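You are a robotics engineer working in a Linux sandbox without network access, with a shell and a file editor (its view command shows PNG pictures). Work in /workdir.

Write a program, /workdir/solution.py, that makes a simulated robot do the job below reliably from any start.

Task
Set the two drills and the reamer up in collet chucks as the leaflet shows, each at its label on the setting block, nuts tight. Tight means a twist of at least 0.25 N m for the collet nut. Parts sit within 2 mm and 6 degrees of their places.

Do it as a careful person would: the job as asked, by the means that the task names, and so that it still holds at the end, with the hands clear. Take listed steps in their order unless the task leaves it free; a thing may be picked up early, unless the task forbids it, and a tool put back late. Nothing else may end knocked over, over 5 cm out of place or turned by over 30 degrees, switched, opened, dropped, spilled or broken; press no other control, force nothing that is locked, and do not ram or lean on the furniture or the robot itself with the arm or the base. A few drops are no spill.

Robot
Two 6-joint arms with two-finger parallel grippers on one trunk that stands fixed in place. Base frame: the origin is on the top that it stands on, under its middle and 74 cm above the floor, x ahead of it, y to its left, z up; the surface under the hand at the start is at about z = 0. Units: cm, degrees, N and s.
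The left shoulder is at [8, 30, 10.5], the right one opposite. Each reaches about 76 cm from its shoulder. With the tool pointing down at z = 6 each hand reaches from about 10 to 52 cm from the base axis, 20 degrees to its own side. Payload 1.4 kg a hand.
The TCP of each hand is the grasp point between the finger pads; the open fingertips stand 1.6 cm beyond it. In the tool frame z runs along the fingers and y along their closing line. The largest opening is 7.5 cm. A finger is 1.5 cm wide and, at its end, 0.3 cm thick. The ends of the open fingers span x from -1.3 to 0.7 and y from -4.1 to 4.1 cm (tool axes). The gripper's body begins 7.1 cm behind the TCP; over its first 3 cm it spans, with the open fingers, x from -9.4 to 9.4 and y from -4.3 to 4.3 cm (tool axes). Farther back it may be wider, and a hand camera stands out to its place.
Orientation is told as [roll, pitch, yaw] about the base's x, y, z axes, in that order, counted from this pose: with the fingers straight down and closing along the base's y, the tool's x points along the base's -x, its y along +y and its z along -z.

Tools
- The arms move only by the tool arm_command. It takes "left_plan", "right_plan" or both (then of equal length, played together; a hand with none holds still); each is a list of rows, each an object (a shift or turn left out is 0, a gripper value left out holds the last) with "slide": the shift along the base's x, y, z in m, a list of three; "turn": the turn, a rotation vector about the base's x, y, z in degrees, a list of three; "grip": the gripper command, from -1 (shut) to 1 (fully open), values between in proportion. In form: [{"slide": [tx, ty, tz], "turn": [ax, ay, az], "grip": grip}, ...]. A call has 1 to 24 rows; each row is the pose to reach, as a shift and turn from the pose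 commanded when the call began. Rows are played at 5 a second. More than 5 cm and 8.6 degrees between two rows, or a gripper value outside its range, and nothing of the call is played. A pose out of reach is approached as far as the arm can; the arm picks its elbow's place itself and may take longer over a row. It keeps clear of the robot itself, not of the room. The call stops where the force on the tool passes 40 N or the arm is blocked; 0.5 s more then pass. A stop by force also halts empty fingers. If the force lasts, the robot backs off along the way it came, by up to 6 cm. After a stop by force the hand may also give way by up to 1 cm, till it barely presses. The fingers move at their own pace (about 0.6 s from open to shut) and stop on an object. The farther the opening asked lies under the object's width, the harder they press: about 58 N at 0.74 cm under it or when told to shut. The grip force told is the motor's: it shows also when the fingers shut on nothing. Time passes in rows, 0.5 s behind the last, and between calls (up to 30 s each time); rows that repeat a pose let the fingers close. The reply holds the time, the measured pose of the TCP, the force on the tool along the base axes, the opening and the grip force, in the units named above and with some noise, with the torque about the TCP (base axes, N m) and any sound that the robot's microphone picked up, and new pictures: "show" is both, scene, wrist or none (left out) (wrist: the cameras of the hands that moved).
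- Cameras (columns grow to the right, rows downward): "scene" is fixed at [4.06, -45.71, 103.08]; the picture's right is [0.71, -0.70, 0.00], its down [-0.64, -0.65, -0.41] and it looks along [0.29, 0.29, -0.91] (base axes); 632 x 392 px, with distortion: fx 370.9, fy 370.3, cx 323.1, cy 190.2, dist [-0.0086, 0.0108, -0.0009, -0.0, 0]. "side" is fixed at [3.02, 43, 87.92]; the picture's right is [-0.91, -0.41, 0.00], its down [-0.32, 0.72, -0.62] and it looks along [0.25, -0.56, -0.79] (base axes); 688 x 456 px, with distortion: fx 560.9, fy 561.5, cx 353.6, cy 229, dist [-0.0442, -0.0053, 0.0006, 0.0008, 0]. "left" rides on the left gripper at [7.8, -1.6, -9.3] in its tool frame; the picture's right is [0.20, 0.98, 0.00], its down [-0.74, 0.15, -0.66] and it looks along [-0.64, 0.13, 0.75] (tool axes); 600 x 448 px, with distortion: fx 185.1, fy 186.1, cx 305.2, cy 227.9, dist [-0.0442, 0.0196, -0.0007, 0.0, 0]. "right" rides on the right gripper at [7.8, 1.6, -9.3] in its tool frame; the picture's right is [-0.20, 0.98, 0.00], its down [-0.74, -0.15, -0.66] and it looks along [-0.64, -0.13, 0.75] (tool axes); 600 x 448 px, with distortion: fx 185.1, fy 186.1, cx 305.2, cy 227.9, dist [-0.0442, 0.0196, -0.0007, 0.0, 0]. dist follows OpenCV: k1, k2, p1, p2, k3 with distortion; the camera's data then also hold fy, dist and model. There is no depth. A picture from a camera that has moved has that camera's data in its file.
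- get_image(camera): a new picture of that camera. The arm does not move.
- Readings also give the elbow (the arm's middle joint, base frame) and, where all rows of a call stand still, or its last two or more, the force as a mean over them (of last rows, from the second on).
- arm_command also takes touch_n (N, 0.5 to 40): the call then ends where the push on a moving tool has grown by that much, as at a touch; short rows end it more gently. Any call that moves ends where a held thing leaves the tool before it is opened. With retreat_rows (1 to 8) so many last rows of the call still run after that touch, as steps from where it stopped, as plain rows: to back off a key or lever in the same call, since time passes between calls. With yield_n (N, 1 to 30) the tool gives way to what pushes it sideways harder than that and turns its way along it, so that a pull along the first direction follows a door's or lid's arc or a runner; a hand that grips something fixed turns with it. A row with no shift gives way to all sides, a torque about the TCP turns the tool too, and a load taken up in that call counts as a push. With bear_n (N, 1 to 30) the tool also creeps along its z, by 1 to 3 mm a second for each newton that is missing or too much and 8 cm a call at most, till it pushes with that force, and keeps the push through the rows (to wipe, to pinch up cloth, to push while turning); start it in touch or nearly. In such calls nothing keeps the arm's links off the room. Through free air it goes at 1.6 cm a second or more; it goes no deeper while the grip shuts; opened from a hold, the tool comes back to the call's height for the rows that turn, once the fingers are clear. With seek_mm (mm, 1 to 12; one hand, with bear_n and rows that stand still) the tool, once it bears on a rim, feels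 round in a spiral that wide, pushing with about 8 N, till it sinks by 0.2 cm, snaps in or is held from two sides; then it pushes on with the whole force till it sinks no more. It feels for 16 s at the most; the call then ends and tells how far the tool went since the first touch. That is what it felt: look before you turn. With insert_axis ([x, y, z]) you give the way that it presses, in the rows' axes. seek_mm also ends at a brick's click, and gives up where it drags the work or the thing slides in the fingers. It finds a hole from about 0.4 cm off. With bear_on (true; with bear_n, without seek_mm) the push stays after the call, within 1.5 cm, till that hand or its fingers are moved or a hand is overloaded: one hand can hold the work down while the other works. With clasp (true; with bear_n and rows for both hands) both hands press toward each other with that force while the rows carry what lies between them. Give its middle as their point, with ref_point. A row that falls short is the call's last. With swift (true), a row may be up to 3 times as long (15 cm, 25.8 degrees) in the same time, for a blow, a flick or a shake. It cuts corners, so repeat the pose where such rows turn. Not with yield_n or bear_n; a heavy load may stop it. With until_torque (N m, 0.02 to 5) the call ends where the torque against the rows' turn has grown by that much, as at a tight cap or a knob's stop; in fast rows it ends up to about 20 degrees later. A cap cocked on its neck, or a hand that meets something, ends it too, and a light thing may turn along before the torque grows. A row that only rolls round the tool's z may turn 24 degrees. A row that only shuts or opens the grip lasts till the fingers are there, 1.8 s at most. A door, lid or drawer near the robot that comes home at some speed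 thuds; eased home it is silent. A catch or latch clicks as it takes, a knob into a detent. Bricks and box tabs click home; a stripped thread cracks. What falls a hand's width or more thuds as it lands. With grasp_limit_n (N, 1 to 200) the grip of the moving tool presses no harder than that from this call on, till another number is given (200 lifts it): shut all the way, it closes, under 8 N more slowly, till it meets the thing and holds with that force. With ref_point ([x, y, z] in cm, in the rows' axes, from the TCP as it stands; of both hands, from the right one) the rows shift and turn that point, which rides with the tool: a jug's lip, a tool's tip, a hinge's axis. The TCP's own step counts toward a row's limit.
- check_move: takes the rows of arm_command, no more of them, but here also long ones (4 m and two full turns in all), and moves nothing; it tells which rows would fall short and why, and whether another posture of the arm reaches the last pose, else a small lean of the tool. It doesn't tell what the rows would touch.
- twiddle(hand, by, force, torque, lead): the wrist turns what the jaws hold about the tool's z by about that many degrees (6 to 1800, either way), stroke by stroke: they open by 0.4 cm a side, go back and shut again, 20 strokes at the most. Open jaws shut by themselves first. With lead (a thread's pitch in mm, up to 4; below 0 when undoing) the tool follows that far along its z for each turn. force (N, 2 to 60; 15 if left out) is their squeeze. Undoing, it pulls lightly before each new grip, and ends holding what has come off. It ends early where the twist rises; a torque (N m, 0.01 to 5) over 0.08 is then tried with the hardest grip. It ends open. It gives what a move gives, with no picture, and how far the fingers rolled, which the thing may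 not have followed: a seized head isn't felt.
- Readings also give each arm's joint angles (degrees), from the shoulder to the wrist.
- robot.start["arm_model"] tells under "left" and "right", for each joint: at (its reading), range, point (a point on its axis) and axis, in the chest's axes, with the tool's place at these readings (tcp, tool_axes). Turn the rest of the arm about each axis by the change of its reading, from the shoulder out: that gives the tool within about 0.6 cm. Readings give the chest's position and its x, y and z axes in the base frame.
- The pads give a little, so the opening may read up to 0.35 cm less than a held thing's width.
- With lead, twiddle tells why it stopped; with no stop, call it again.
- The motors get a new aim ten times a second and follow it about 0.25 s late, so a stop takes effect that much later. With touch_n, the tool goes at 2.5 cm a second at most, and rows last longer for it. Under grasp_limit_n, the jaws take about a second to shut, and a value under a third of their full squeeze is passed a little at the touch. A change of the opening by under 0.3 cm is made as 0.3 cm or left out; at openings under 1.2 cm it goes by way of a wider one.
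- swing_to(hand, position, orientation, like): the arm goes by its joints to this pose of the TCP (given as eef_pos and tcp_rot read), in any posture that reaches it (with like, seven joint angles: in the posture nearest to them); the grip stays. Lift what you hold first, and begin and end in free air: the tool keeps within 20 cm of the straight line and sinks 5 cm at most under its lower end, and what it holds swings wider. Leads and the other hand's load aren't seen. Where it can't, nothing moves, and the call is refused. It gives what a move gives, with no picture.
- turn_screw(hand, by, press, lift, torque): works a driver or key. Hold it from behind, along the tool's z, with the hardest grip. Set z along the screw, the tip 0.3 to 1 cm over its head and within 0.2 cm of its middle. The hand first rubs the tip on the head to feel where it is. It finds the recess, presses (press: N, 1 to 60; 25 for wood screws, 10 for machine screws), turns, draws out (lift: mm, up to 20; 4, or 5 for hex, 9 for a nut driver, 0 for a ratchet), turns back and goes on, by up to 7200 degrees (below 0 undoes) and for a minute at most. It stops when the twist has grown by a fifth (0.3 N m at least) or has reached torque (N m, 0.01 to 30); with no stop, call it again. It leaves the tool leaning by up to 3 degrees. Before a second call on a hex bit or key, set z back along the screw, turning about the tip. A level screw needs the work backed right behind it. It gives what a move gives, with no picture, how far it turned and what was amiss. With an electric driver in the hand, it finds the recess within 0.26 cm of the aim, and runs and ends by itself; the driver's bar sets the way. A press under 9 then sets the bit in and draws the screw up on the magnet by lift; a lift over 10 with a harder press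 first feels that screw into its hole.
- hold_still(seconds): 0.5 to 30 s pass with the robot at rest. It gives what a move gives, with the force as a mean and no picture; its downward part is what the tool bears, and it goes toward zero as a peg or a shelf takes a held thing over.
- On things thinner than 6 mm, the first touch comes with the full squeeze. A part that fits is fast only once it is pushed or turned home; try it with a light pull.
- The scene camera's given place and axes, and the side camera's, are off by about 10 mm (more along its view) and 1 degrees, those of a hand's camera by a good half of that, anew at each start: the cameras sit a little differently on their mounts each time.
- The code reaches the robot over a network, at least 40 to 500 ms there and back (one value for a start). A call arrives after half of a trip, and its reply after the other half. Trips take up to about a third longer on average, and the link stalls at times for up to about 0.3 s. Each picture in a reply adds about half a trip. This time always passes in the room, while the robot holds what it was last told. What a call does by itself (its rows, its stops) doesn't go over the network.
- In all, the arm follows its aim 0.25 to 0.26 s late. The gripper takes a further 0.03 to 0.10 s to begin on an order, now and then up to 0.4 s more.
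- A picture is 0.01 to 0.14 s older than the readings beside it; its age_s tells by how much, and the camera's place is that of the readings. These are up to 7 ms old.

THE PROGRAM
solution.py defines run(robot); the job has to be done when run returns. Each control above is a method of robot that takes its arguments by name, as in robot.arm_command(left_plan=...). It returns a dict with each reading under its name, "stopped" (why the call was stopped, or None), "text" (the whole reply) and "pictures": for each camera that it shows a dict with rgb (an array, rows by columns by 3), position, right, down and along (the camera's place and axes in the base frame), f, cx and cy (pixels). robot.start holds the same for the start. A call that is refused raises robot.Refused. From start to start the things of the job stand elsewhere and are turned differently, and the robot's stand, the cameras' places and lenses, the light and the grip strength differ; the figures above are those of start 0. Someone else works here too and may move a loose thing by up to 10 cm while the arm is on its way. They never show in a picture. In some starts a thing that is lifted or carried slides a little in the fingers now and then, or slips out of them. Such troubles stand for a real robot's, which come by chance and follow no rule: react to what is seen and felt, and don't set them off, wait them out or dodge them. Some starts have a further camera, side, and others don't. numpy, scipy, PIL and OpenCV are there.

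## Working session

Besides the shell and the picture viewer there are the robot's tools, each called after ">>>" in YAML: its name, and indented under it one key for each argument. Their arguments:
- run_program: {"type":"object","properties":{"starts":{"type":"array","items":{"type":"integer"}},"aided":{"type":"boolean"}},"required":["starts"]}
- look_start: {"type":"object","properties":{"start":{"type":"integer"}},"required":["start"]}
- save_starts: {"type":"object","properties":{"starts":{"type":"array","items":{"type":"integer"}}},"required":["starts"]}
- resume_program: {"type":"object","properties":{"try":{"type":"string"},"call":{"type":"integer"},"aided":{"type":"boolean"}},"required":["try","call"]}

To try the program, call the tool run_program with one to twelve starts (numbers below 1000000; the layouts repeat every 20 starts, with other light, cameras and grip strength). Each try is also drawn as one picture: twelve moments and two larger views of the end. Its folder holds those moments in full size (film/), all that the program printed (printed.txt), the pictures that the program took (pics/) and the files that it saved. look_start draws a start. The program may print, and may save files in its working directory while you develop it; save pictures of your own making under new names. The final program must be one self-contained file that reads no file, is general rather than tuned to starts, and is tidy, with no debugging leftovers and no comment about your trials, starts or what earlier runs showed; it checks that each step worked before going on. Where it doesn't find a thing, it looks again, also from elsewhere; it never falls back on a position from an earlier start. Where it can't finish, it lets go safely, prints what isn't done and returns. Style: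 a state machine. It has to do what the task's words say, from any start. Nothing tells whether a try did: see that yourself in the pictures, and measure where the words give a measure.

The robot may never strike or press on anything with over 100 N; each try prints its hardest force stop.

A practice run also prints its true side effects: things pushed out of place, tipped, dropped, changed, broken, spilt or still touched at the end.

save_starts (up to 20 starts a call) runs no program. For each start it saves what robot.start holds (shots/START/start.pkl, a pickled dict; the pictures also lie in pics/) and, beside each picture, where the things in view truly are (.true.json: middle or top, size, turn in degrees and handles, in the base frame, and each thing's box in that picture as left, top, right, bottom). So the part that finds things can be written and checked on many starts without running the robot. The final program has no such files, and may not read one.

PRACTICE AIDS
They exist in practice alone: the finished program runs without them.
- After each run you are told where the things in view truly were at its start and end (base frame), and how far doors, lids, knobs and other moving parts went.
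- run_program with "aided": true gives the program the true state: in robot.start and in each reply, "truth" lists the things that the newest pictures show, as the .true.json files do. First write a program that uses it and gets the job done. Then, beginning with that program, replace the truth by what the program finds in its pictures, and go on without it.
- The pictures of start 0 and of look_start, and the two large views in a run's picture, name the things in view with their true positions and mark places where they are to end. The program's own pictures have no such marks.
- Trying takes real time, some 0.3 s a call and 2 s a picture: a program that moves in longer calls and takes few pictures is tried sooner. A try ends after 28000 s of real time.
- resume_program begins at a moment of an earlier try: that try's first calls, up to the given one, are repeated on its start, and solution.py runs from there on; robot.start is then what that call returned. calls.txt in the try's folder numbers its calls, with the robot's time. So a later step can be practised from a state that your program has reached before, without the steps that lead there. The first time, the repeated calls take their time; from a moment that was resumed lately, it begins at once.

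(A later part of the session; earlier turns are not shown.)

```bash
cd /workdir && wc -l src/* dev/*
```

```text
    235 src/10_geometry.py
    339 src/20_shapes.py
    208 src/30_vision.py
    153 src/40_belief.py
    190 src/45_search.py
    203 src/50_cell.py
    112 src/60_paths.py
    158 src/70_chart.py
    211 src/75_scout.py
    225 src/80_plans.py
    355 src/90_job.py
     25 dev/a1.py
     19 dev/a2.py
     36 dev/a3.py
     27 dev/a4.py
    150 dev/ba.py
      3 dev/brief.sh
      5 dev/build.sh
     14 dev/c1.py
     15 dev/c2.py
      8 dev/d1.py
     12 dev/d2.py
     16 dev/d3.py
     18 dev/d4.py
     16 dev/d5.py
     13 dev/d6.py
     31 dev/drops.py
     13 dev/e1.py
     67 dev/e10.py
     20 dev/e11.py
     71 dev/e12.py
     26 dev/e2.py
      7 dev/e3.py
     45 dev/e4.py
      6 dev/e5.py
     39 dev/e6.py
     46 dev/e7.py
     52 dev/e8.py
     42 dev/e9.py
     29 dev/f1.py
     35 dev/f2.py
     38 dev/f3.py
     32 dev/f4.py
      5 dev/g1.pkl
     64 dev/g1.py
     49 dev/harness.py
     36 dev/job.py
     48 dev/kin.py
     45 dev/lib.py
     32 dev/mos.py
     25 dev/p0.py
     13 dev/p1.py
     28 dev/p2.py
     12 dev/p3.py
     14 dev/p4.py
     67 dev/rec.py
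     28 dev/replay.py
   3520 dev/strips.pkl
     11 dev/sub.py
     20 dev/t1.py
     69 dev/t2.pkl
     17 dev/t2.py
    116 dev/t3.pkl
     37 dev/t3.py
     21 dev/t4.py
     10 dev/t5.py
   2006 dev/t6.pkl
     47 dev/t6.py
     21 dev/t7.py
      8 dev/v1.py
     24 dev/v2.py
     17 dev/v3.py
     43 dev/v4.py
      5 dev/v5.py
     10 dev/v6.py
     25 dev/vis0.py
    737 dev/worlds.pkl
     17 dev/x.py
  10612 total
```

```bash
cd /workdir && cat src/10_geometry* src/20_shapes*
```

```text
import itertools
from contextlib import contextmanager
from dataclasses import dataclass, replace
from enum import Enum
from functools import cache, partial

import cv2
import numpy as np
from scipy.optimize import linear_sum_assignment
from scipy.spatial import ConvexHull, cKDTree

# ---------------------------------------------------------------- geometry (cm)

X, Y, Z = np.eye(3)
DEG = np.pi / 180
DOWN = np.diag([-1.0, 1.0, -1.0])


def vec(*values):
    return np.array(values, float)


def norm(v):
    return float(np.linalg.norm(v))


def unit(v):
    return v / max(norm(v), 1e-12)


def cross(a, b):
    return vec(a[1] * b[2] - a[2] * b[1], a[2] * b[0] - a[0] * b[2], a[0] * b[1] - a[1] * b[0])


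def skew(v):
    return np.array([[0, -v[2], v[1]], [v[2], 0, -v[0]], [-v[1], v[0], 0]])


def rotation(vector):
    return cv2.Rodrigues(np.array(vector, float))[0]


def rotation_vector(R):
    sine = vec(R[2, 1] - R[1, 2], R[0, 2] - R[2, 0], R[1, 0] - R[0, 1]) / 2
    cosine = (np.trace(R) - 1) / 2
    if cosine < -0.99:
        return cv2.Rodrigues(np.array(R))[0].ravel()
    return unit(sine) * np.arctan2(norm(sine), cosine)


def about(axis, degrees):
    return rotation(axis * degrees * DEG)


def turning(a, b):
    """The least rotation that takes direction a to direction b."""
    normal = cross(a, b)
    return rotation(unit(normal) * np.arctan2(norm(normal), a @ b))


def angle(a, b):
    return np.arctan2(norm(cross(a, b)), a @ b) / DEG


def bearing(v):
    return np.arctan2(v[1], v[0]) / DEG


def wrap(degrees, period=360):
    return (degrees + period / 2) % period - period / 2


def off_line(points, a, b):
    """The least distance from some points to the stretch from a to b."""
    shares = np.clip((points - a) @ (b - a) / ((b - a) @ (b - a)), 0, 1)
    return np.linalg.norm(points - a - np.outer(shares, b - a), axis=1).min()


class Pose:
    """A rigid placement: rotation R and position p."""
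    __slots__ = ('p', 'R')

    def __init__(self, p=(0, 0, 0), R=None):
        self.p = np.array(p, float)
        self.R = np.eye(3) if R is None else R

    def __matmul__(self, other):
        if isinstance(other, Pose):
            return Pose(self.p + self.R @ other.p, self.R @ other.R)
        return np.asarray(other, float) @ self.R.T + self.p

    @property
    def inverse(self):
        return Pose(-self.p @ self.R, self.R.T)

    @property
    def axis(self):
        return self.R[:, 2]

    def local(self, points):
        return (points - self.p) @ self.R

    def shifted(self, shift):
        return Pose(self.p + shift, self.R)

    def turned(self, R, centre):
        return Pose(centre + R @ (self.p - centre), R @ self.R)

    def nudged(self, twist):
        """Moved by a small shift and turn, both given in its own axes."""
        return Pose(self.p + self.R @ twist[:3], self.R @ rotation(twist[3:]))

    def toward(self, other, share):
        turn = rotation_vector(other.R @ self.R.T)
        return Pose(self.p + (other.p - self.p) * share, rotation(turn * share) @ self.R)

    def gap(self, other):
        """Distance and angle to another pose."""
        return norm(other.p - self.p), norm(rotation_vector(other.R @ self.R.T)) / DEG

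    def twists(self):
        """Matrix taking a twist in its own axes to a twist about the origin."""
        matrix = np.zeros((6, 6))
        matrix[:3, :3] = matrix[3:, 3:] = self.R
        matrix[:3, 3:] = skew(self.p) @ self.R
        return matrix


class Solid:
    """The convex hull of some corners."""

    def __init__(self, corners):
        self.corners = np.array(corners, float)
        self.planes = np.unique(ConvexHull(self.corners).equations.round(4), axis=0)

    @classmethod
    def box(cls, xs, ys, zs):
        return cls(list(itertools.product(xs, ys, zs)))

    @classmethod
    def cone(cls, r0, z0, r1, z1, sides=16):
        turns = np.arange(sides) * 2 * np.pi / sides
        return cls([(r * np.cos(a), r * np.sin(a), z) for r, z in ((r0, z0), (r1, z1)) for a in turns])

    def distance(self, points):
        return (points @ self.planes[:, :3].T + self.planes[:, 3]).max(-1)

    def entry(self, eye, points, grow):
        """At what share of the way from the eye to each point the solid begins; 1 where it is missed."""
        near = self.planes[:, :3] @ eye + self.planes[:, 3] - grow
        far = points @ self.planes[:, :3].T + self.planes[:, 3] - grow
        share = near / np.where(near == far, 1e-9, near - far)
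        enter = np.where((near > 0) & (far <= 0), share, 0).max(1)
        leave = np.where((near <= 0) & (far > 0), share, 1).min(1)
        return np.where(~((near > 0) & (far > 0)).any(1) & (enter < leave), enter, 1)

    def hides(self, eye, points, grow):
        return self.entry(eye, points, grow) < 1

    def tops(self, points):
        """Its height over each of some points on the bench; zero beside it or where it hangs high."""
        level, slope = points @ self.planes[:, :3].T + self.planes[:, 3], self.planes[:, 2]
        heights = -level / np.where(np.abs(slope) < 1e-3, 1e-3, slope)
        top, bottom = heights[:, slope > -1e-3].min(1), heights[:, slope <= -1e-3].max(1)
        return np.where((top > bottom) & (bottom < 10), top, 0)

    def cloud(self, spacing):
        """Points spread over its surface."""
        points = [self.corners]
        for a, b, c in self.corners[ConvexHull(self.corners).simplices]:
            n = int(max(norm(b - a), norm(c - a), norm(c - b)) / spacing * 2) + 1
            points.append([a + (b - a) * i / n + (c - a) * j / n
                           for i in range(n + 1) for j in range(n + 1 - i)])
        points = np.vstack(points)
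        return points[np.unique(np.round(points / spacing), axis=0, return_index=True)[1]]


# ---------------------------------------------------------------- the arms' build

SIDES = {'left': 1.0, 'right': -1.0}
UPPER_ARM, FOREARM, WRIST_DROP = 26.4, vec(24.5, 0, 6.0), 7.4
WRIST_TO_TCP = vec(4.4, 0, 16.63)
JOINT_MIN = vec(-148, -88, 2, -88, 2, -118)
JOINT_MAX = vec(173, 118, 175, 88, 178, 118)


def foot(side):
    return vec(6, 30 * side, 0)


def chain(side, q):
    """The tool's pose at these joint angles, and each joint's place and axis."""
    R = about(Z, -side * q[0])
    shoulder = foot(side) + R @ vec(2, 0, 10.5)
    hinge = R[:, 1]
    R = R @ about(Y, q[1])
    elbow = shoulder + R[:, 2] * UPPER_ARM
    R = R @ about(Y, q[2] - 90)
    knuckle = elbow + R @ FOREARM
    R = R @ about(Y, q[3] - 90)
    wrist, lean = knuckle - R[:, 2] * WRIST_DROP, side * R[:, 0]
    R = R @ about(X, side * (q[4] - 90)) @ about(Z, side * q[5]) @ DOWN
    places = np.array([foot(side), shoulder, elbow, knuckle, wrist, wrist])
    axes = np.array([-side * Z, hinge, hinge, hinge, lean, -side * R[:, 2]])
    return Pose(wrist + R @ WRIST_TO_TCP, R), places, axes


def joints_for(side, tool):
    """The joint angles for a tool pose, or None beyond the arm's length."""
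    wrist = tool.p - tool.R @ WRIST_TO_TCP - foot(side)
    swing = bearing(wrist)
    M = about(Z, -swing) @ tool.R @ DOWN
    pitch = np.arctan2(M[0, 2], M[2, 2])
    out = np.hypot(wrist[0], wrist[1]) - 2 + WRIST_DROP * np.sin(pitch)
    up = wrist[2] - 10.5 + WRIST_DROP * np.cos(pitch)
    fore = norm(FOREARM)
    cosine = (out * out + up * up - UPPER_ARM ** 2 - fore ** 2) / (2 * UPPER_ARM * fore)
    if abs(cosine) > 1:
        return None
    bend = np.arccos(cosine)
    shoulder = np.arctan2(out, up) - np.arctan2(fore * np.sin(bend), UPPER_ARM + fore * cosine)
    elbow = bend + np.arctan2(FOREARM[2], FOREARM[0])
    lean = -np.arcsin(np.clip(M[1, 2], -1, 1))
    roll = np.arctan2(M[1, 0], M[1, 1])
    return vec(-side * swing * DEG, shoulder, elbow, pitch + np.pi - shoulder - elbow,
               np.pi / 2 + side * lean, side * roll) / DEG


def slack(q):
    """Degrees left before a joint's stop, a stretched elbow or a folded wrist."""
    if q is None:
        return -180.0
    return min((q - JOINT_MIN).min(), (JOINT_MAX - q).min(), (q[2] - 25) / 2, 72 - abs(q[4] - 90))


# ---------------------------------------------------------------- what things look like
# An outline is a list of rows: a point, the direction of the edge there (the inside lies
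# to its left), and how the colour changes outward (zeros: in any way).
# A skin is a list of rows: a point, the way it faces, and the tint expected there.

ANY = (0, 0, 0)
BRIGHTENS = (0.58, 0.58, 0.58)
DARKENS = (-0.58, -0.58, -0.58)
CLEAR, SOLID, SHINY, LIGHT, DARK, RED, BLUE, YELLOW = range(8)
FADES = {RED: (-0.5, 0.6, 0.6), BLUE: (0.8, 0.5, -0.3), YELLOW: (-0.45, -0.1, 0.89)}


def line(a, b, count, change=ANY, trim=0.08):
    a, b = np.array(a, float), np.array(b, float)
    shares = np.linspace(trim, 1 - trim, count)[:, None]
    return np.hstack([a + (b - a) * shares, np.tile(np.r_[unit(b - a), change], (count, 1))])


def ring(radius, z, count, change=ANY, centre=(0, 0), span=(0, 360)):
    a = (span[0] + (span[1] - span[0]) * (np.arange(count) + 0.5) / count) * DEG
    return np.c_[centre[0] + radius * np.cos(a), centre[1] + radius * np.sin(a), z + 0 * a,
                 -np.sin(a), np.cos(a), 0 * a, np.tile(change, (count, 1))]


def polygon(corners, spacing, change=ANY, trim=0.08):
    corners = np.array(corners, float)
    return np.vstack([line(a, b, int(norm(b - a) / spacing) + 2, change, trim)
                      for a, b in zip(corners, np.roll(corners, -1, 0))])


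def rectangle(xs, ys, z, spacing, change=ANY, trim=0.08):
    corners = [(xs[0], ys[0], z), (xs[1], ys[0], z), (xs[1], ys[1], z), (xs[0], ys[1], z)]
    return polygon(corners, spacing, change, trim)


def flanks(eye, r0, z0, r1, z1, count, change=ANY):
    """The two sides of a cone's silhouette."""
    cosine = (r0 + (r1 - r0) / (z1 - z0) * (eye[2] - z0)) / max(np.hypot(eye[0], eye[1]), 1e-6)
    if abs(cosine) > 0.95:
        return np.zeros((0, 9))
    sides = []
    for sign in (1, -1):
        a = np.arctan2(eye[1], eye[0]) + sign * np.arccos(cosine)
        ends = [(r * np.cos(a), r * np.sin(a), z) for r, z in ((r0, z0), (r1, z1))]
        sides.append(line(*ends[::sign], count, change, 0.12))
    return np.vstack(sides)


def face(rows, tint, facing=Z):
    """Skin at the points of an outline, all facing one way."""
    return np.c_[rows[:, :3], np.tile(np.r_[facing, tint], (len(rows), 1))]


def wall(rows, tint, rise=0):
    """Skin at the points of a level outline, facing outward and so many degrees upward."""
    facing = np.cross(rows[:, 3:6], Z) * np.cos(rise * DEG) + Z * np.sin(rise * DEG)
    return np.c_[rows[:, :3], facing, np.full(len(rows), tint)]


def sphere(count):
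    z, a = np.linspace(-1, 1, count), np.arange(count) * 2.39996
    return np.c_[np.sqrt(1 - z * z) * np.cos(a), np.sqrt(1 - z * z) * np.sin(a), z]


SIGHT_LINES = sphere(160)


class Shape:
    """Solids, skin, fixed edges, round flanks, rims and patterned places; z is the axis, the origin at the foot."""

    def __init__(self, solids, skin, edges, cones=(), rims=(), marks=(), round=False):
        self.solids, self.cones, self.marks, self.round = solids, cones, marks, round
        self.skin, self.edges = np.vstack(skin), np.vstack(edges)
        self.rims = np.vstack(rims) if rims else np.zeros((0, 9))
        self.corners = np.vstack([solid.corners for solid in solids])
        self.centre = (self.corners.min(0) + self.corners.max(0)) / 2
        self.reach = np.linalg.norm(self.corners - self.centre, axis=1).max()
        self.height = self.corners[:, 2].max()
        self.cloud = np.vstack([solid.cloud(0.6 if self.reach < 20 else 1.5) for solid in solids])
        self.shown = np.array([self.showing(way) for way in SIGHT_LINES], np.float32)

    def showing(self, way):
        """How much each point of the skin counts when seen from one direction."""
        points, halo = self.skin[:, :3], self.skin[:, 6] == CLEAR
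        ends = points - way * 50 * halo[:, None] + way * 0.45 * ~halo[:, None]
        covered = np.any([np.where(halo, solid.hides(way * 900, ends, 0.15), solid.hides(way * 900, ends, -0.1))
                          for solid in self.solids], 0)
        return ~covered * np.where(halo, 1, np.maximum(self.skin[:, 3:6] @ way, 0))

    def outline(self, eye):
        """Rims count only where they are silhouette: the side faces one way, the end the other."""
        outward = np.cross(self.rims[:, 3:6], Z)
        sight = eye - self.rims[:, :3]
        upward = np.where(self.rims[:, 2] > self.rims[:, 2].mean(), 1, -1) if len(self.rims) else 1
        end_seen = sight[:, 2] * upward > 0
        rims = self.rims[((outward * sight).sum(1) > 0) != end_seen].copy()
        rims[eye[2] < rims[:, 2], 3:6] *= -1
        return np.vstack([self.edges, rims] + [flanks(eye, *cone) for cone in self.cones])


SOCKET_PITCH, BLOCK_TOP = 8.5, 4.8
COLOURS = (RED, BLUE, YELLOW)
SHANK, CHUCK_LENGTH, COLLET_LENGTH, TOOL_LENGTH, NUT_HEIGHT = 4.0, 9.0, 3.5, 10.5, 2.5


class BlockShape(Shape):
    RAILS, RAIL_TOP = ((-2.92, -2.22), (2.22, 2.92)), 5.6

    def __init__(self):
        xs, ys, z = (-13, 13), (-4.95, 3.35), BLOCK_TOP
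        solids = [Solid.box(xs, ys, (0, z)), Solid.box((-16.2, 16.2), (-2.6, 1.6), (0, 1.2))]
        solids += [Solid.box((-12.8, 12.8), rail, (z, self.RAIL_TOP)) for rail in self.RAILS]
        skin = [face(line((-12, y, self.RAIL_TOP), (12, y, self.RAIL_TOP), 5), DARK) for y in (-2.55, 2.55)]
        skin += [face(line((-12, 0, z), (12, 0, z), 6, trim=0), LIGHT), wall(rectangle((-14, 14), (-6, 4.4), z, 5), CLEAR, 45)]
        edges = [rectangle(xs, ys, z, 1.0)]
        for k, colour in enumerate(COLOURS):
            x, y = (k - 1) * SOCKET_PITCH - 3.02, -3.94
            skin.append(face(ring(0.3, z, 8, centre=(x, y)), colour))
            edges.append(ring(1.02, z, 14, centre=((k - 1) * SOCKET_PITCH, 0)))
            edges.append(rectangle((x - 0.75, x + 0.75), (y - 0.82, y + 0.82), z, 0.6, FADES[colour], 0.2))
        super().__init__(solids, skin, edges, marks=[*solids[2:], Solid.box(xs, (-4.95, -2.9), (z - 0.1, z))])

    def outline(self, eye):
        rails = []
        for front, back in self.RAILS:
            low = BLOCK_TOP if eye[1] < front else self.RAIL_TOP
            high = BLOCK_TOP if eye[1] > back else self.RAIL_TOP
            rails += [line((-12.8, front, low), (12.8, front, low), 22, BRIGHTENS, 0.03),
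                      line((12.8, back, high), (-12.8, back, high), 22, BRIGHTENS, 0.03)]
        return np.vstack([self.edges] + rails)


def chuck_shape():
    half = np.arcsin(2.1 / 2.5) / DEG
    x, top = 2.5 * np.cos(half * DEG), 5.5
    arcs = ((-half, half), (180 - half, 180 + half))
    rim = [(2.5 * np.cos(a * DEG), 2.5 * np.sin(a * DEG)) for arc in arcs for a in np.linspace(*arc, 7)]
    solids = [Solid.cone(0.9, 0, 0.9, SHANK), Solid([(*xy, z) for xy in rim for z in (SHANK, top)]),
              Solid.cone(1.6, top, 1.56, CHUCK_LENGTH)]
    skin = [wall(ring(1.5, 6.6, 10), SOLID), wall(ring(1.5, 8.3, 14), LIGHT), wall(ring(2.05, 4.8, 20), DARK),
            face(ring(1.95, 5.4, 14), DARK), face(ring(1.7, SHANK, 10), DARK, -Z), face(ring(1.35, 9, 8), SOLID),
            wall(ring(0.7, 0.7, 8), SHINY), wall(ring(0.7, 2.2, 8), SHINY)]
    skin += [wall(ring(*where, 10), CLEAR, rise) for *where, rise in
             ((1.6, 2.4, 0), (1.0, -0.6, -60), (3.0, 3.9, 0), (3.0, 5.7, 0), (2.2, 7.7, 0), (1.8, 9.6, 45))]
    rims = [ring(2.5, z, 11, BRIGHTENS, span=arc) for z in (SHANK, top) for arc in arcs]
    rims += [line((s * x, s * 2.1, z), (-s * x, s * 2.1, z), 5, BRIGHTENS) for z in (SHANK, top) for s in (1, -1)]
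    edges = [ring(1.53, CHUCK_LENGTH, 22), ring(1.24, CHUCK_LENGTH, 22, BRIGHTENS), ring(1.58, top, 16)]
    return Shape(solids, skin, edges, [(1.6, top, 1.58, CHUCK_LENGTH, 8), (0.9, 0, 0.9, SHANK, 6)], rims)


def collet_shape(bore, colour):
    solids = [Solid.cone(0.87, 0, 1.23, 2.5),
              Solid([*Solid.cone(1.23, 2.5, 1.26, 3.2).corners, *Solid.cone(1.26, 3.2, 1.12, COLLET_LENGTH).corners])]
    skin = [wall(ring((bore + 1.25) / 2, 3.45, 16), colour, 70), wall(ring(1.22, 2.85, 8), colour),
            wall(ring(0.85, 1.2, 10), SHINY), face(ring((bore + 0.95) / 2, 0, 12), LIGHT, -Z),
            wall(ring(1.6, 1.5, 10), CLEAR), wall(ring(1.6, 3.8, 12), CLEAR, 45)]
    fades = np.array(FADES[colour])
    edges = [ring(bore + 0.17, COLLET_LENGTH, 14, -fades), ring(1.12, COLLET_LENGTH, 22, fades),
             ring(1.26, 3.2, 22, -fades), ring(1.23, 2.48, 22, fades),
             ring(0.87, 0, 18), ring(bore + 0.02, 0, 12, DARKENS)]
    return Shape(solids, skin, edges, [(0.87, 0, 1.21, 2.4, 4)], round=True)


def tool_shape(radius, tint):
    skin = [wall(ring(radius / 2, z, 6), tint) for z in np.arange(0.5, TOOL_LENGTH)]
    skin += [wall(ring(radius + 0.6, z, 8), CLEAR) for z in (1, 3, 5, 7, 9)]
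    skin += [wall(ring(0.2, z, 3), CLEAR, rise) for z, rise in ((-0.6, -90), (TOOL_LENGTH + 0.6, 90))]
    return Shape([Solid.cone(radius, 0, radius, TOOL_LENGTH - 0.2, 8)], skin, [np.zeros((0, 9))],
                 [(radius, 0, radius, 5.5, 12), (radius, 5.5, radius, 10, 8)],
                 [ring(radius, 0, 12), ring(radius * 0.9, TOOL_LENGTH - 0.2, 12)], round=True)


def nut_shape():
    skin = [face(ring(1.5, 2.4, 14), DARK), face(ring(0.9, 2.4, 6), DARK), wall(ring(1.9, 1.2, 14), DARK),
            wall(ring(2.5, 2.7, 14), CLEAR, 45), wall(ring(2.5, -0.2, 14), CLEAR, -45), wall(ring(2.6, 1.2, 14), CLEAR)]
    skin.append(face(ring(1.8, 0, 14), DARK, -Z))
    edges = [ring(0.84, NUT_HEIGHT, 14), ring(1.6, 0, 26, DARKENS)]
    body = Solid([*Solid.cone(2.03, 0, 2.03, 2.35).corners, *Solid.cone(2.03, 2.35, 1.85, NUT_HEIGHT).corners[16:]])
    return Shape([body], skin, edges,
                 [(2.02, 0, 2.02, 2.35, 5, BRIGHTENS)], [ring(2.02, 0, 30, BRIGHTENS), ring(2.02, 2.35, 30)], round=True)


def box_halo(xs, ys, top):
    xs, ys = np.add(xs, (-0.8, 0.8)), np.add(ys, (-0.8, 0.8))
    return np.vstack([wall(rectangle(xs, ys, top + 0.5, 3), CLEAR, 45), wall(rectangle(xs, ys, -0.3, 3), CLEAR, -45)])


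CHUCK_HOLES = [vec(x, 0, 0.6) for x in (-7.74, 0, 7.74)]
COLLET_HOLES = [vec(x, -3, 0.45) for x in (-6.2, 0, 6.2)]
TOOL_HOLES = [vec(x, 3, 0.4) for x in (-6.2, 0, 6.2)]


def chuck_stand_shape():
    xs, ys, top = (-11, 11), (-3.5, 3.5), 4.6
    skin = [face(rectangle((-10.2, 10.2), (-2.7, 2.7), top, 2), LIGHT), box_halo(xs, ys, top),
            wall(rectangle(xs, ys, 1, 4), SOLID)]
    edges = [rectangle(xs, ys, top, 1.0), rectangle(xs, ys, 0, 1.5)]
    edges += [ring(1.06, top, 12, BRIGHTENS, hole) for hole in CHUCK_HOLES]
    return Shape([Solid.box(xs, ys, (0, top))], skin, edges)


def tool_stand_shape():
    xs, high, low = (-9.5, 9.5), 3.4, 1.53
    skin = [face(rectangle((-8.7, 8.7), (0.8, 4.7), high, 2.5), LIGHT), face(rectangle((-8.7, 8.7), (-4.8, -1.2), low, 2.5), LIGHT),
            box_halo(xs, (-5.5, 5.5), 2.5)]
    edges = [rectangle(xs, (0, 5.5), high, 1.2), rectangle(xs, (-5.5, 0), low, 1.2)]
    edges += [ring(1.08, low, 12, BRIGHTENS, hole) for hole in COLLET_HOLES]
    return Shape([Solid.box(xs, (0, 5.5), (0, high)), Solid.box(xs, (-5.5, 5.5), (0, low))], skin, edges)


def leaflet_shape():
    sheet = np.array([(-21, -9.65, 0), (21, -9.65, 0), (21, 3.6, 26.5), (-21, 3.6, 26.5)])
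    inner = sheet.mean(0) + (sheet - sheet.mean(0)) * 0.92
    skin = [face(polygon(inner, 4), LIGHT, unit(vec(0, -2, 1))), wall(line((-21, -11, 0), (21, -11, 0), 14), CLEAR, -45)]
    skin += [wall(line((x, -9 if x > 0 else -5, 1), (x, -5 if x > 0 else -9, 1), 4), CLEAR) for x in (-22.3, 22.3)]
    corners = np.array([*sheet, (-21, 9.65, 0), (21, 9.65, 0)])
    return Shape([Solid(corners)], skin, [polygon(sheet, 1.5)], marks=[Solid(corners * 1.07)])


def robot_stand_shape():
    solids = [Solid.cone(5, 0, 4.6, 12), Solid([*Solid.cone(3.5, 10, 3.5, 11).corners, *Solid.cone(3.5, 69, 3.5, 70).corners - 20 * X])]
    for side in SIDES.values():
        solids += [Solid(Solid.box((-4, 4), (-10.2, 10.2), (0, 1)).corners + foot(side)),
                   Solid(Solid.cone(4.6, 0, 4.6, 8).corners + foot(side))]
    return obstacle(solids)


def obstacle(solids):
    return Shape(solids, [np.zeros((0, 7))], [np.zeros((0, 9))])


ROBOT_STAND, WALL = robot_stand_shape(), obstacle([Solid.box((-60, 60), (0, 0.5), (0, 50))])
BLOCK, CHUCK, NUT = BlockShape(), chuck_shape(), nut_shape()
CHUCK_STAND, TOOL_STAND, LEAFLET = chuck_stand_shape(), tool_stand_shape(), leaflet_shape()
TOOL_RADII = (0.6, 0.4, 0.5)
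COLLETS = [collet_shape(radius, colour) for radius, colour in zip(TOOL_RADII, COLOURS)]
TOOLS = [tool_shape(radius, tint) for radius, tint in zip(TOOL_RADII, (YELLOW, DARK, LIGHT))]


@dataclass(frozen=True)
class Hold:
    """The height on a part's axis at which the pads take it, how far beyond the TCP, and the opening there."""
    height: float
    depth: float
    width: float

    @property
    def opening(self):
        return self.width + 2.1

    def fits(self, width):
        return abs(width - self.width) < 0.2 + 0.08 * self.width

    def grasp(self, azimuth, pitch):
        """The tool's pose in the part's frame, leaning from its axis toward the azimuth."""
        R = about(Z, azimuth) @ about(Y, -pitch) @ DOWN
        return Pose(Z * self.height - R[:, 2] * self.depth, R)


@dataclass(eq=False)
class Kind:
    """A kind of part: how it is held, and how it sits in a chuck."""
    name: str
    shape: Shape
    holds: tuple       # the first is the one for setting it in
    seat: float        # the height of its foot above the chuck's foot
    entry: float       # how far above its seat it meets what it goes into
    least: float       # the likeness from which a picture from afar is taken to show it
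    sure: float        # the rating from which close pictures are


NUT_HOLD = Hold(1.5, 0.8, 4.05)
CHUCK_KIND = Kind('chuck', CHUCK, (Hold(7.6, 0.35, 3.18), Hold(4.75, 0.2, 4.6), Hold(2.2, 0.3, 1.75)), 0.0, SHANK, 0.5, 0.76)
NUT_KIND = Kind('nut', NUT, (NUT_HOLD,), 8.56, 7.6, 0.55, 0.72)
COLLET_KINDS = [Kind(size + ' collet', shape, (Hold(3.1, 0.8, 2.45),), 6.65, 2.35, 0.38, 0.54)
                for size, shape in zip(('large', 'small', 'medium'), COLLETS)]
TOOL_KINDS = [Kind(name, shape, (Hold(6.8, 0.0, 2 * radius - 0.12),), 5.65, 4.5, 0.3, 0.92)
              for name, shape, radius in zip(('spot drill', 'twist drill', 'reamer'), TOOLS, TOOL_RADII)]
STEPS = ([CHUCK_KIND] * 3, COLLET_KINDS, TOOL_KINDS, [NUT_KIND] * 3)


class HandShape:
    """The gripper in the tool frame; the left one mirrors the right."""
    # Finger (-1 or 1), the ends of a silhouette edge, points on it, least opening that shows it.
    EDGES = ((-1, (0.77, -2.0, -4.64), (0.77, -0.68, -1.47), 10, 0),
             (-1, (0.75, -0.54, -0.72), (0.76, -0.21, 1.08), 5, 0),
             (-1, (0.63, -2.29, -6.51), (0.65, -2.27, -5.1), 5, 0),
             (-1, (-1.15, -0.01, 0.71), (-4.85, -0.23, -3.4), 10, 3),
             (-1, (0.61, -0.07, 1.42), (0.5, -0.05, 1.48), 2, 3),
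             (1, (0.74, 0.19, 1.08), (0.73, 0.52, -0.73), 5, 0),
             (1, (0.75, 0.67, -1.48), (0.77, 2.39, -5.66), 12, 0),
             (1, (-6.05, 0.22, -4.68), (-1.1, -0.1, 0.71), 10, 6),
             (1, (0.6, -0.05, 1.42), (0.7, 0.1, 1.35), 2, 3),
             (1, (0.0, 2.29, -6.27), (-3.0, 2.32, -6.25), 6, 6))
    TIP = Solid([(0.75, 0, 1.55), (0.75, 0.2, 1.55), (-0.4, 0, 1.55), (-0.4, 0.2, 1.55),
                 (0.75, 0, -1.1), (0.75, 0.6, -1.1), (-2.8, 0, -1.1), (-2.8, 0.6, -1.1)])
    ROOT = Solid([(0.75, 0, -1.1), (0.75, 0.6, -1.1), (-2.8, 0, -1.1), (-2.8, 0.6, -1.1),
                  (0.75, 2.4, -5.3), (-6.6, 2.4, -5.3), (-6.6, 0, -5.3),
                  (0.75, 0, -7.2), (0.75, 2.4, -7.2), (-8, 0, -7.2), (-8, 2.4, -7.2)])
    BODY = (Solid.box((-9.5, 0.8), (-4.4, 4.4), (-10.2, -6.3)), Solid.box((-7.5, -1.3), (-3.1, 3.1), (-20, -10)))

    BALLS = np.array([(0, 0, -2), (-4, 0, -7), (6, 0, -9.3)])

    def __init__(self, side):
        self.mirror = vec(1, -side, 1)
        self.camera = Solid([*Solid.box((5.9, 9.8), (-0.3, 3.5), (-11.6, -7.5)).corners * self.mirror,
                             *Solid.box((0, 1), (-1, 1), (-13, -9)).corners])
        self.width = 7.5
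        self.solids = ()

    def outline(self, eye):
        rows = []
        for finger, a, b, count, least in self.EDGES:
            if self.width >= least:
                ends = (np.array([b, a]) + finger * self.width / 2 * Y) * self.mirror
                rows.append(line(*ends[::int(self.mirror[1])], count, BRIGHTENS, 0))
        return np.vstack(rows)

    def extremes(self, width):
        """The corners of the fingertips, and those of all the rest."""
        tips, roots = (np.vstack([(solid.corners + width / 2 * Y) * (1, sign, 1) for sign in (1, -1)])
                       for solid in (self.TIP, self.ROOT))
        return tips, np.vstack([roots, self.camera.corners, *(solid.corners for solid in self.BODY)])

    def gaps(self, points, width):
        """How far points given in the tool frame are from the gripper."""
        folded = np.c_[points[:, 0], np.abs(points[:, 1]) - width / 2, points[:, 2]]
        return np.min([solid.distance(folded) for solid in (self.TIP, self.ROOT)] +
                      [solid.distance(points) for solid in (*self.BODY, self.camera)], 0)

    def hides(self, eye, points, grow):
        hidden = np.any([solid.hides(eye, points, grow) for solid in self.BODY], 0)
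        for finger in (1, -1):
            flip, shift = vec(1, finger, 1), self.width / 2 * Y
            for solid in (self.TIP, self.ROOT):
                hidden |= solid.hides(eye * flip - shift, points * flip - shift, grow)
        return hidden
```

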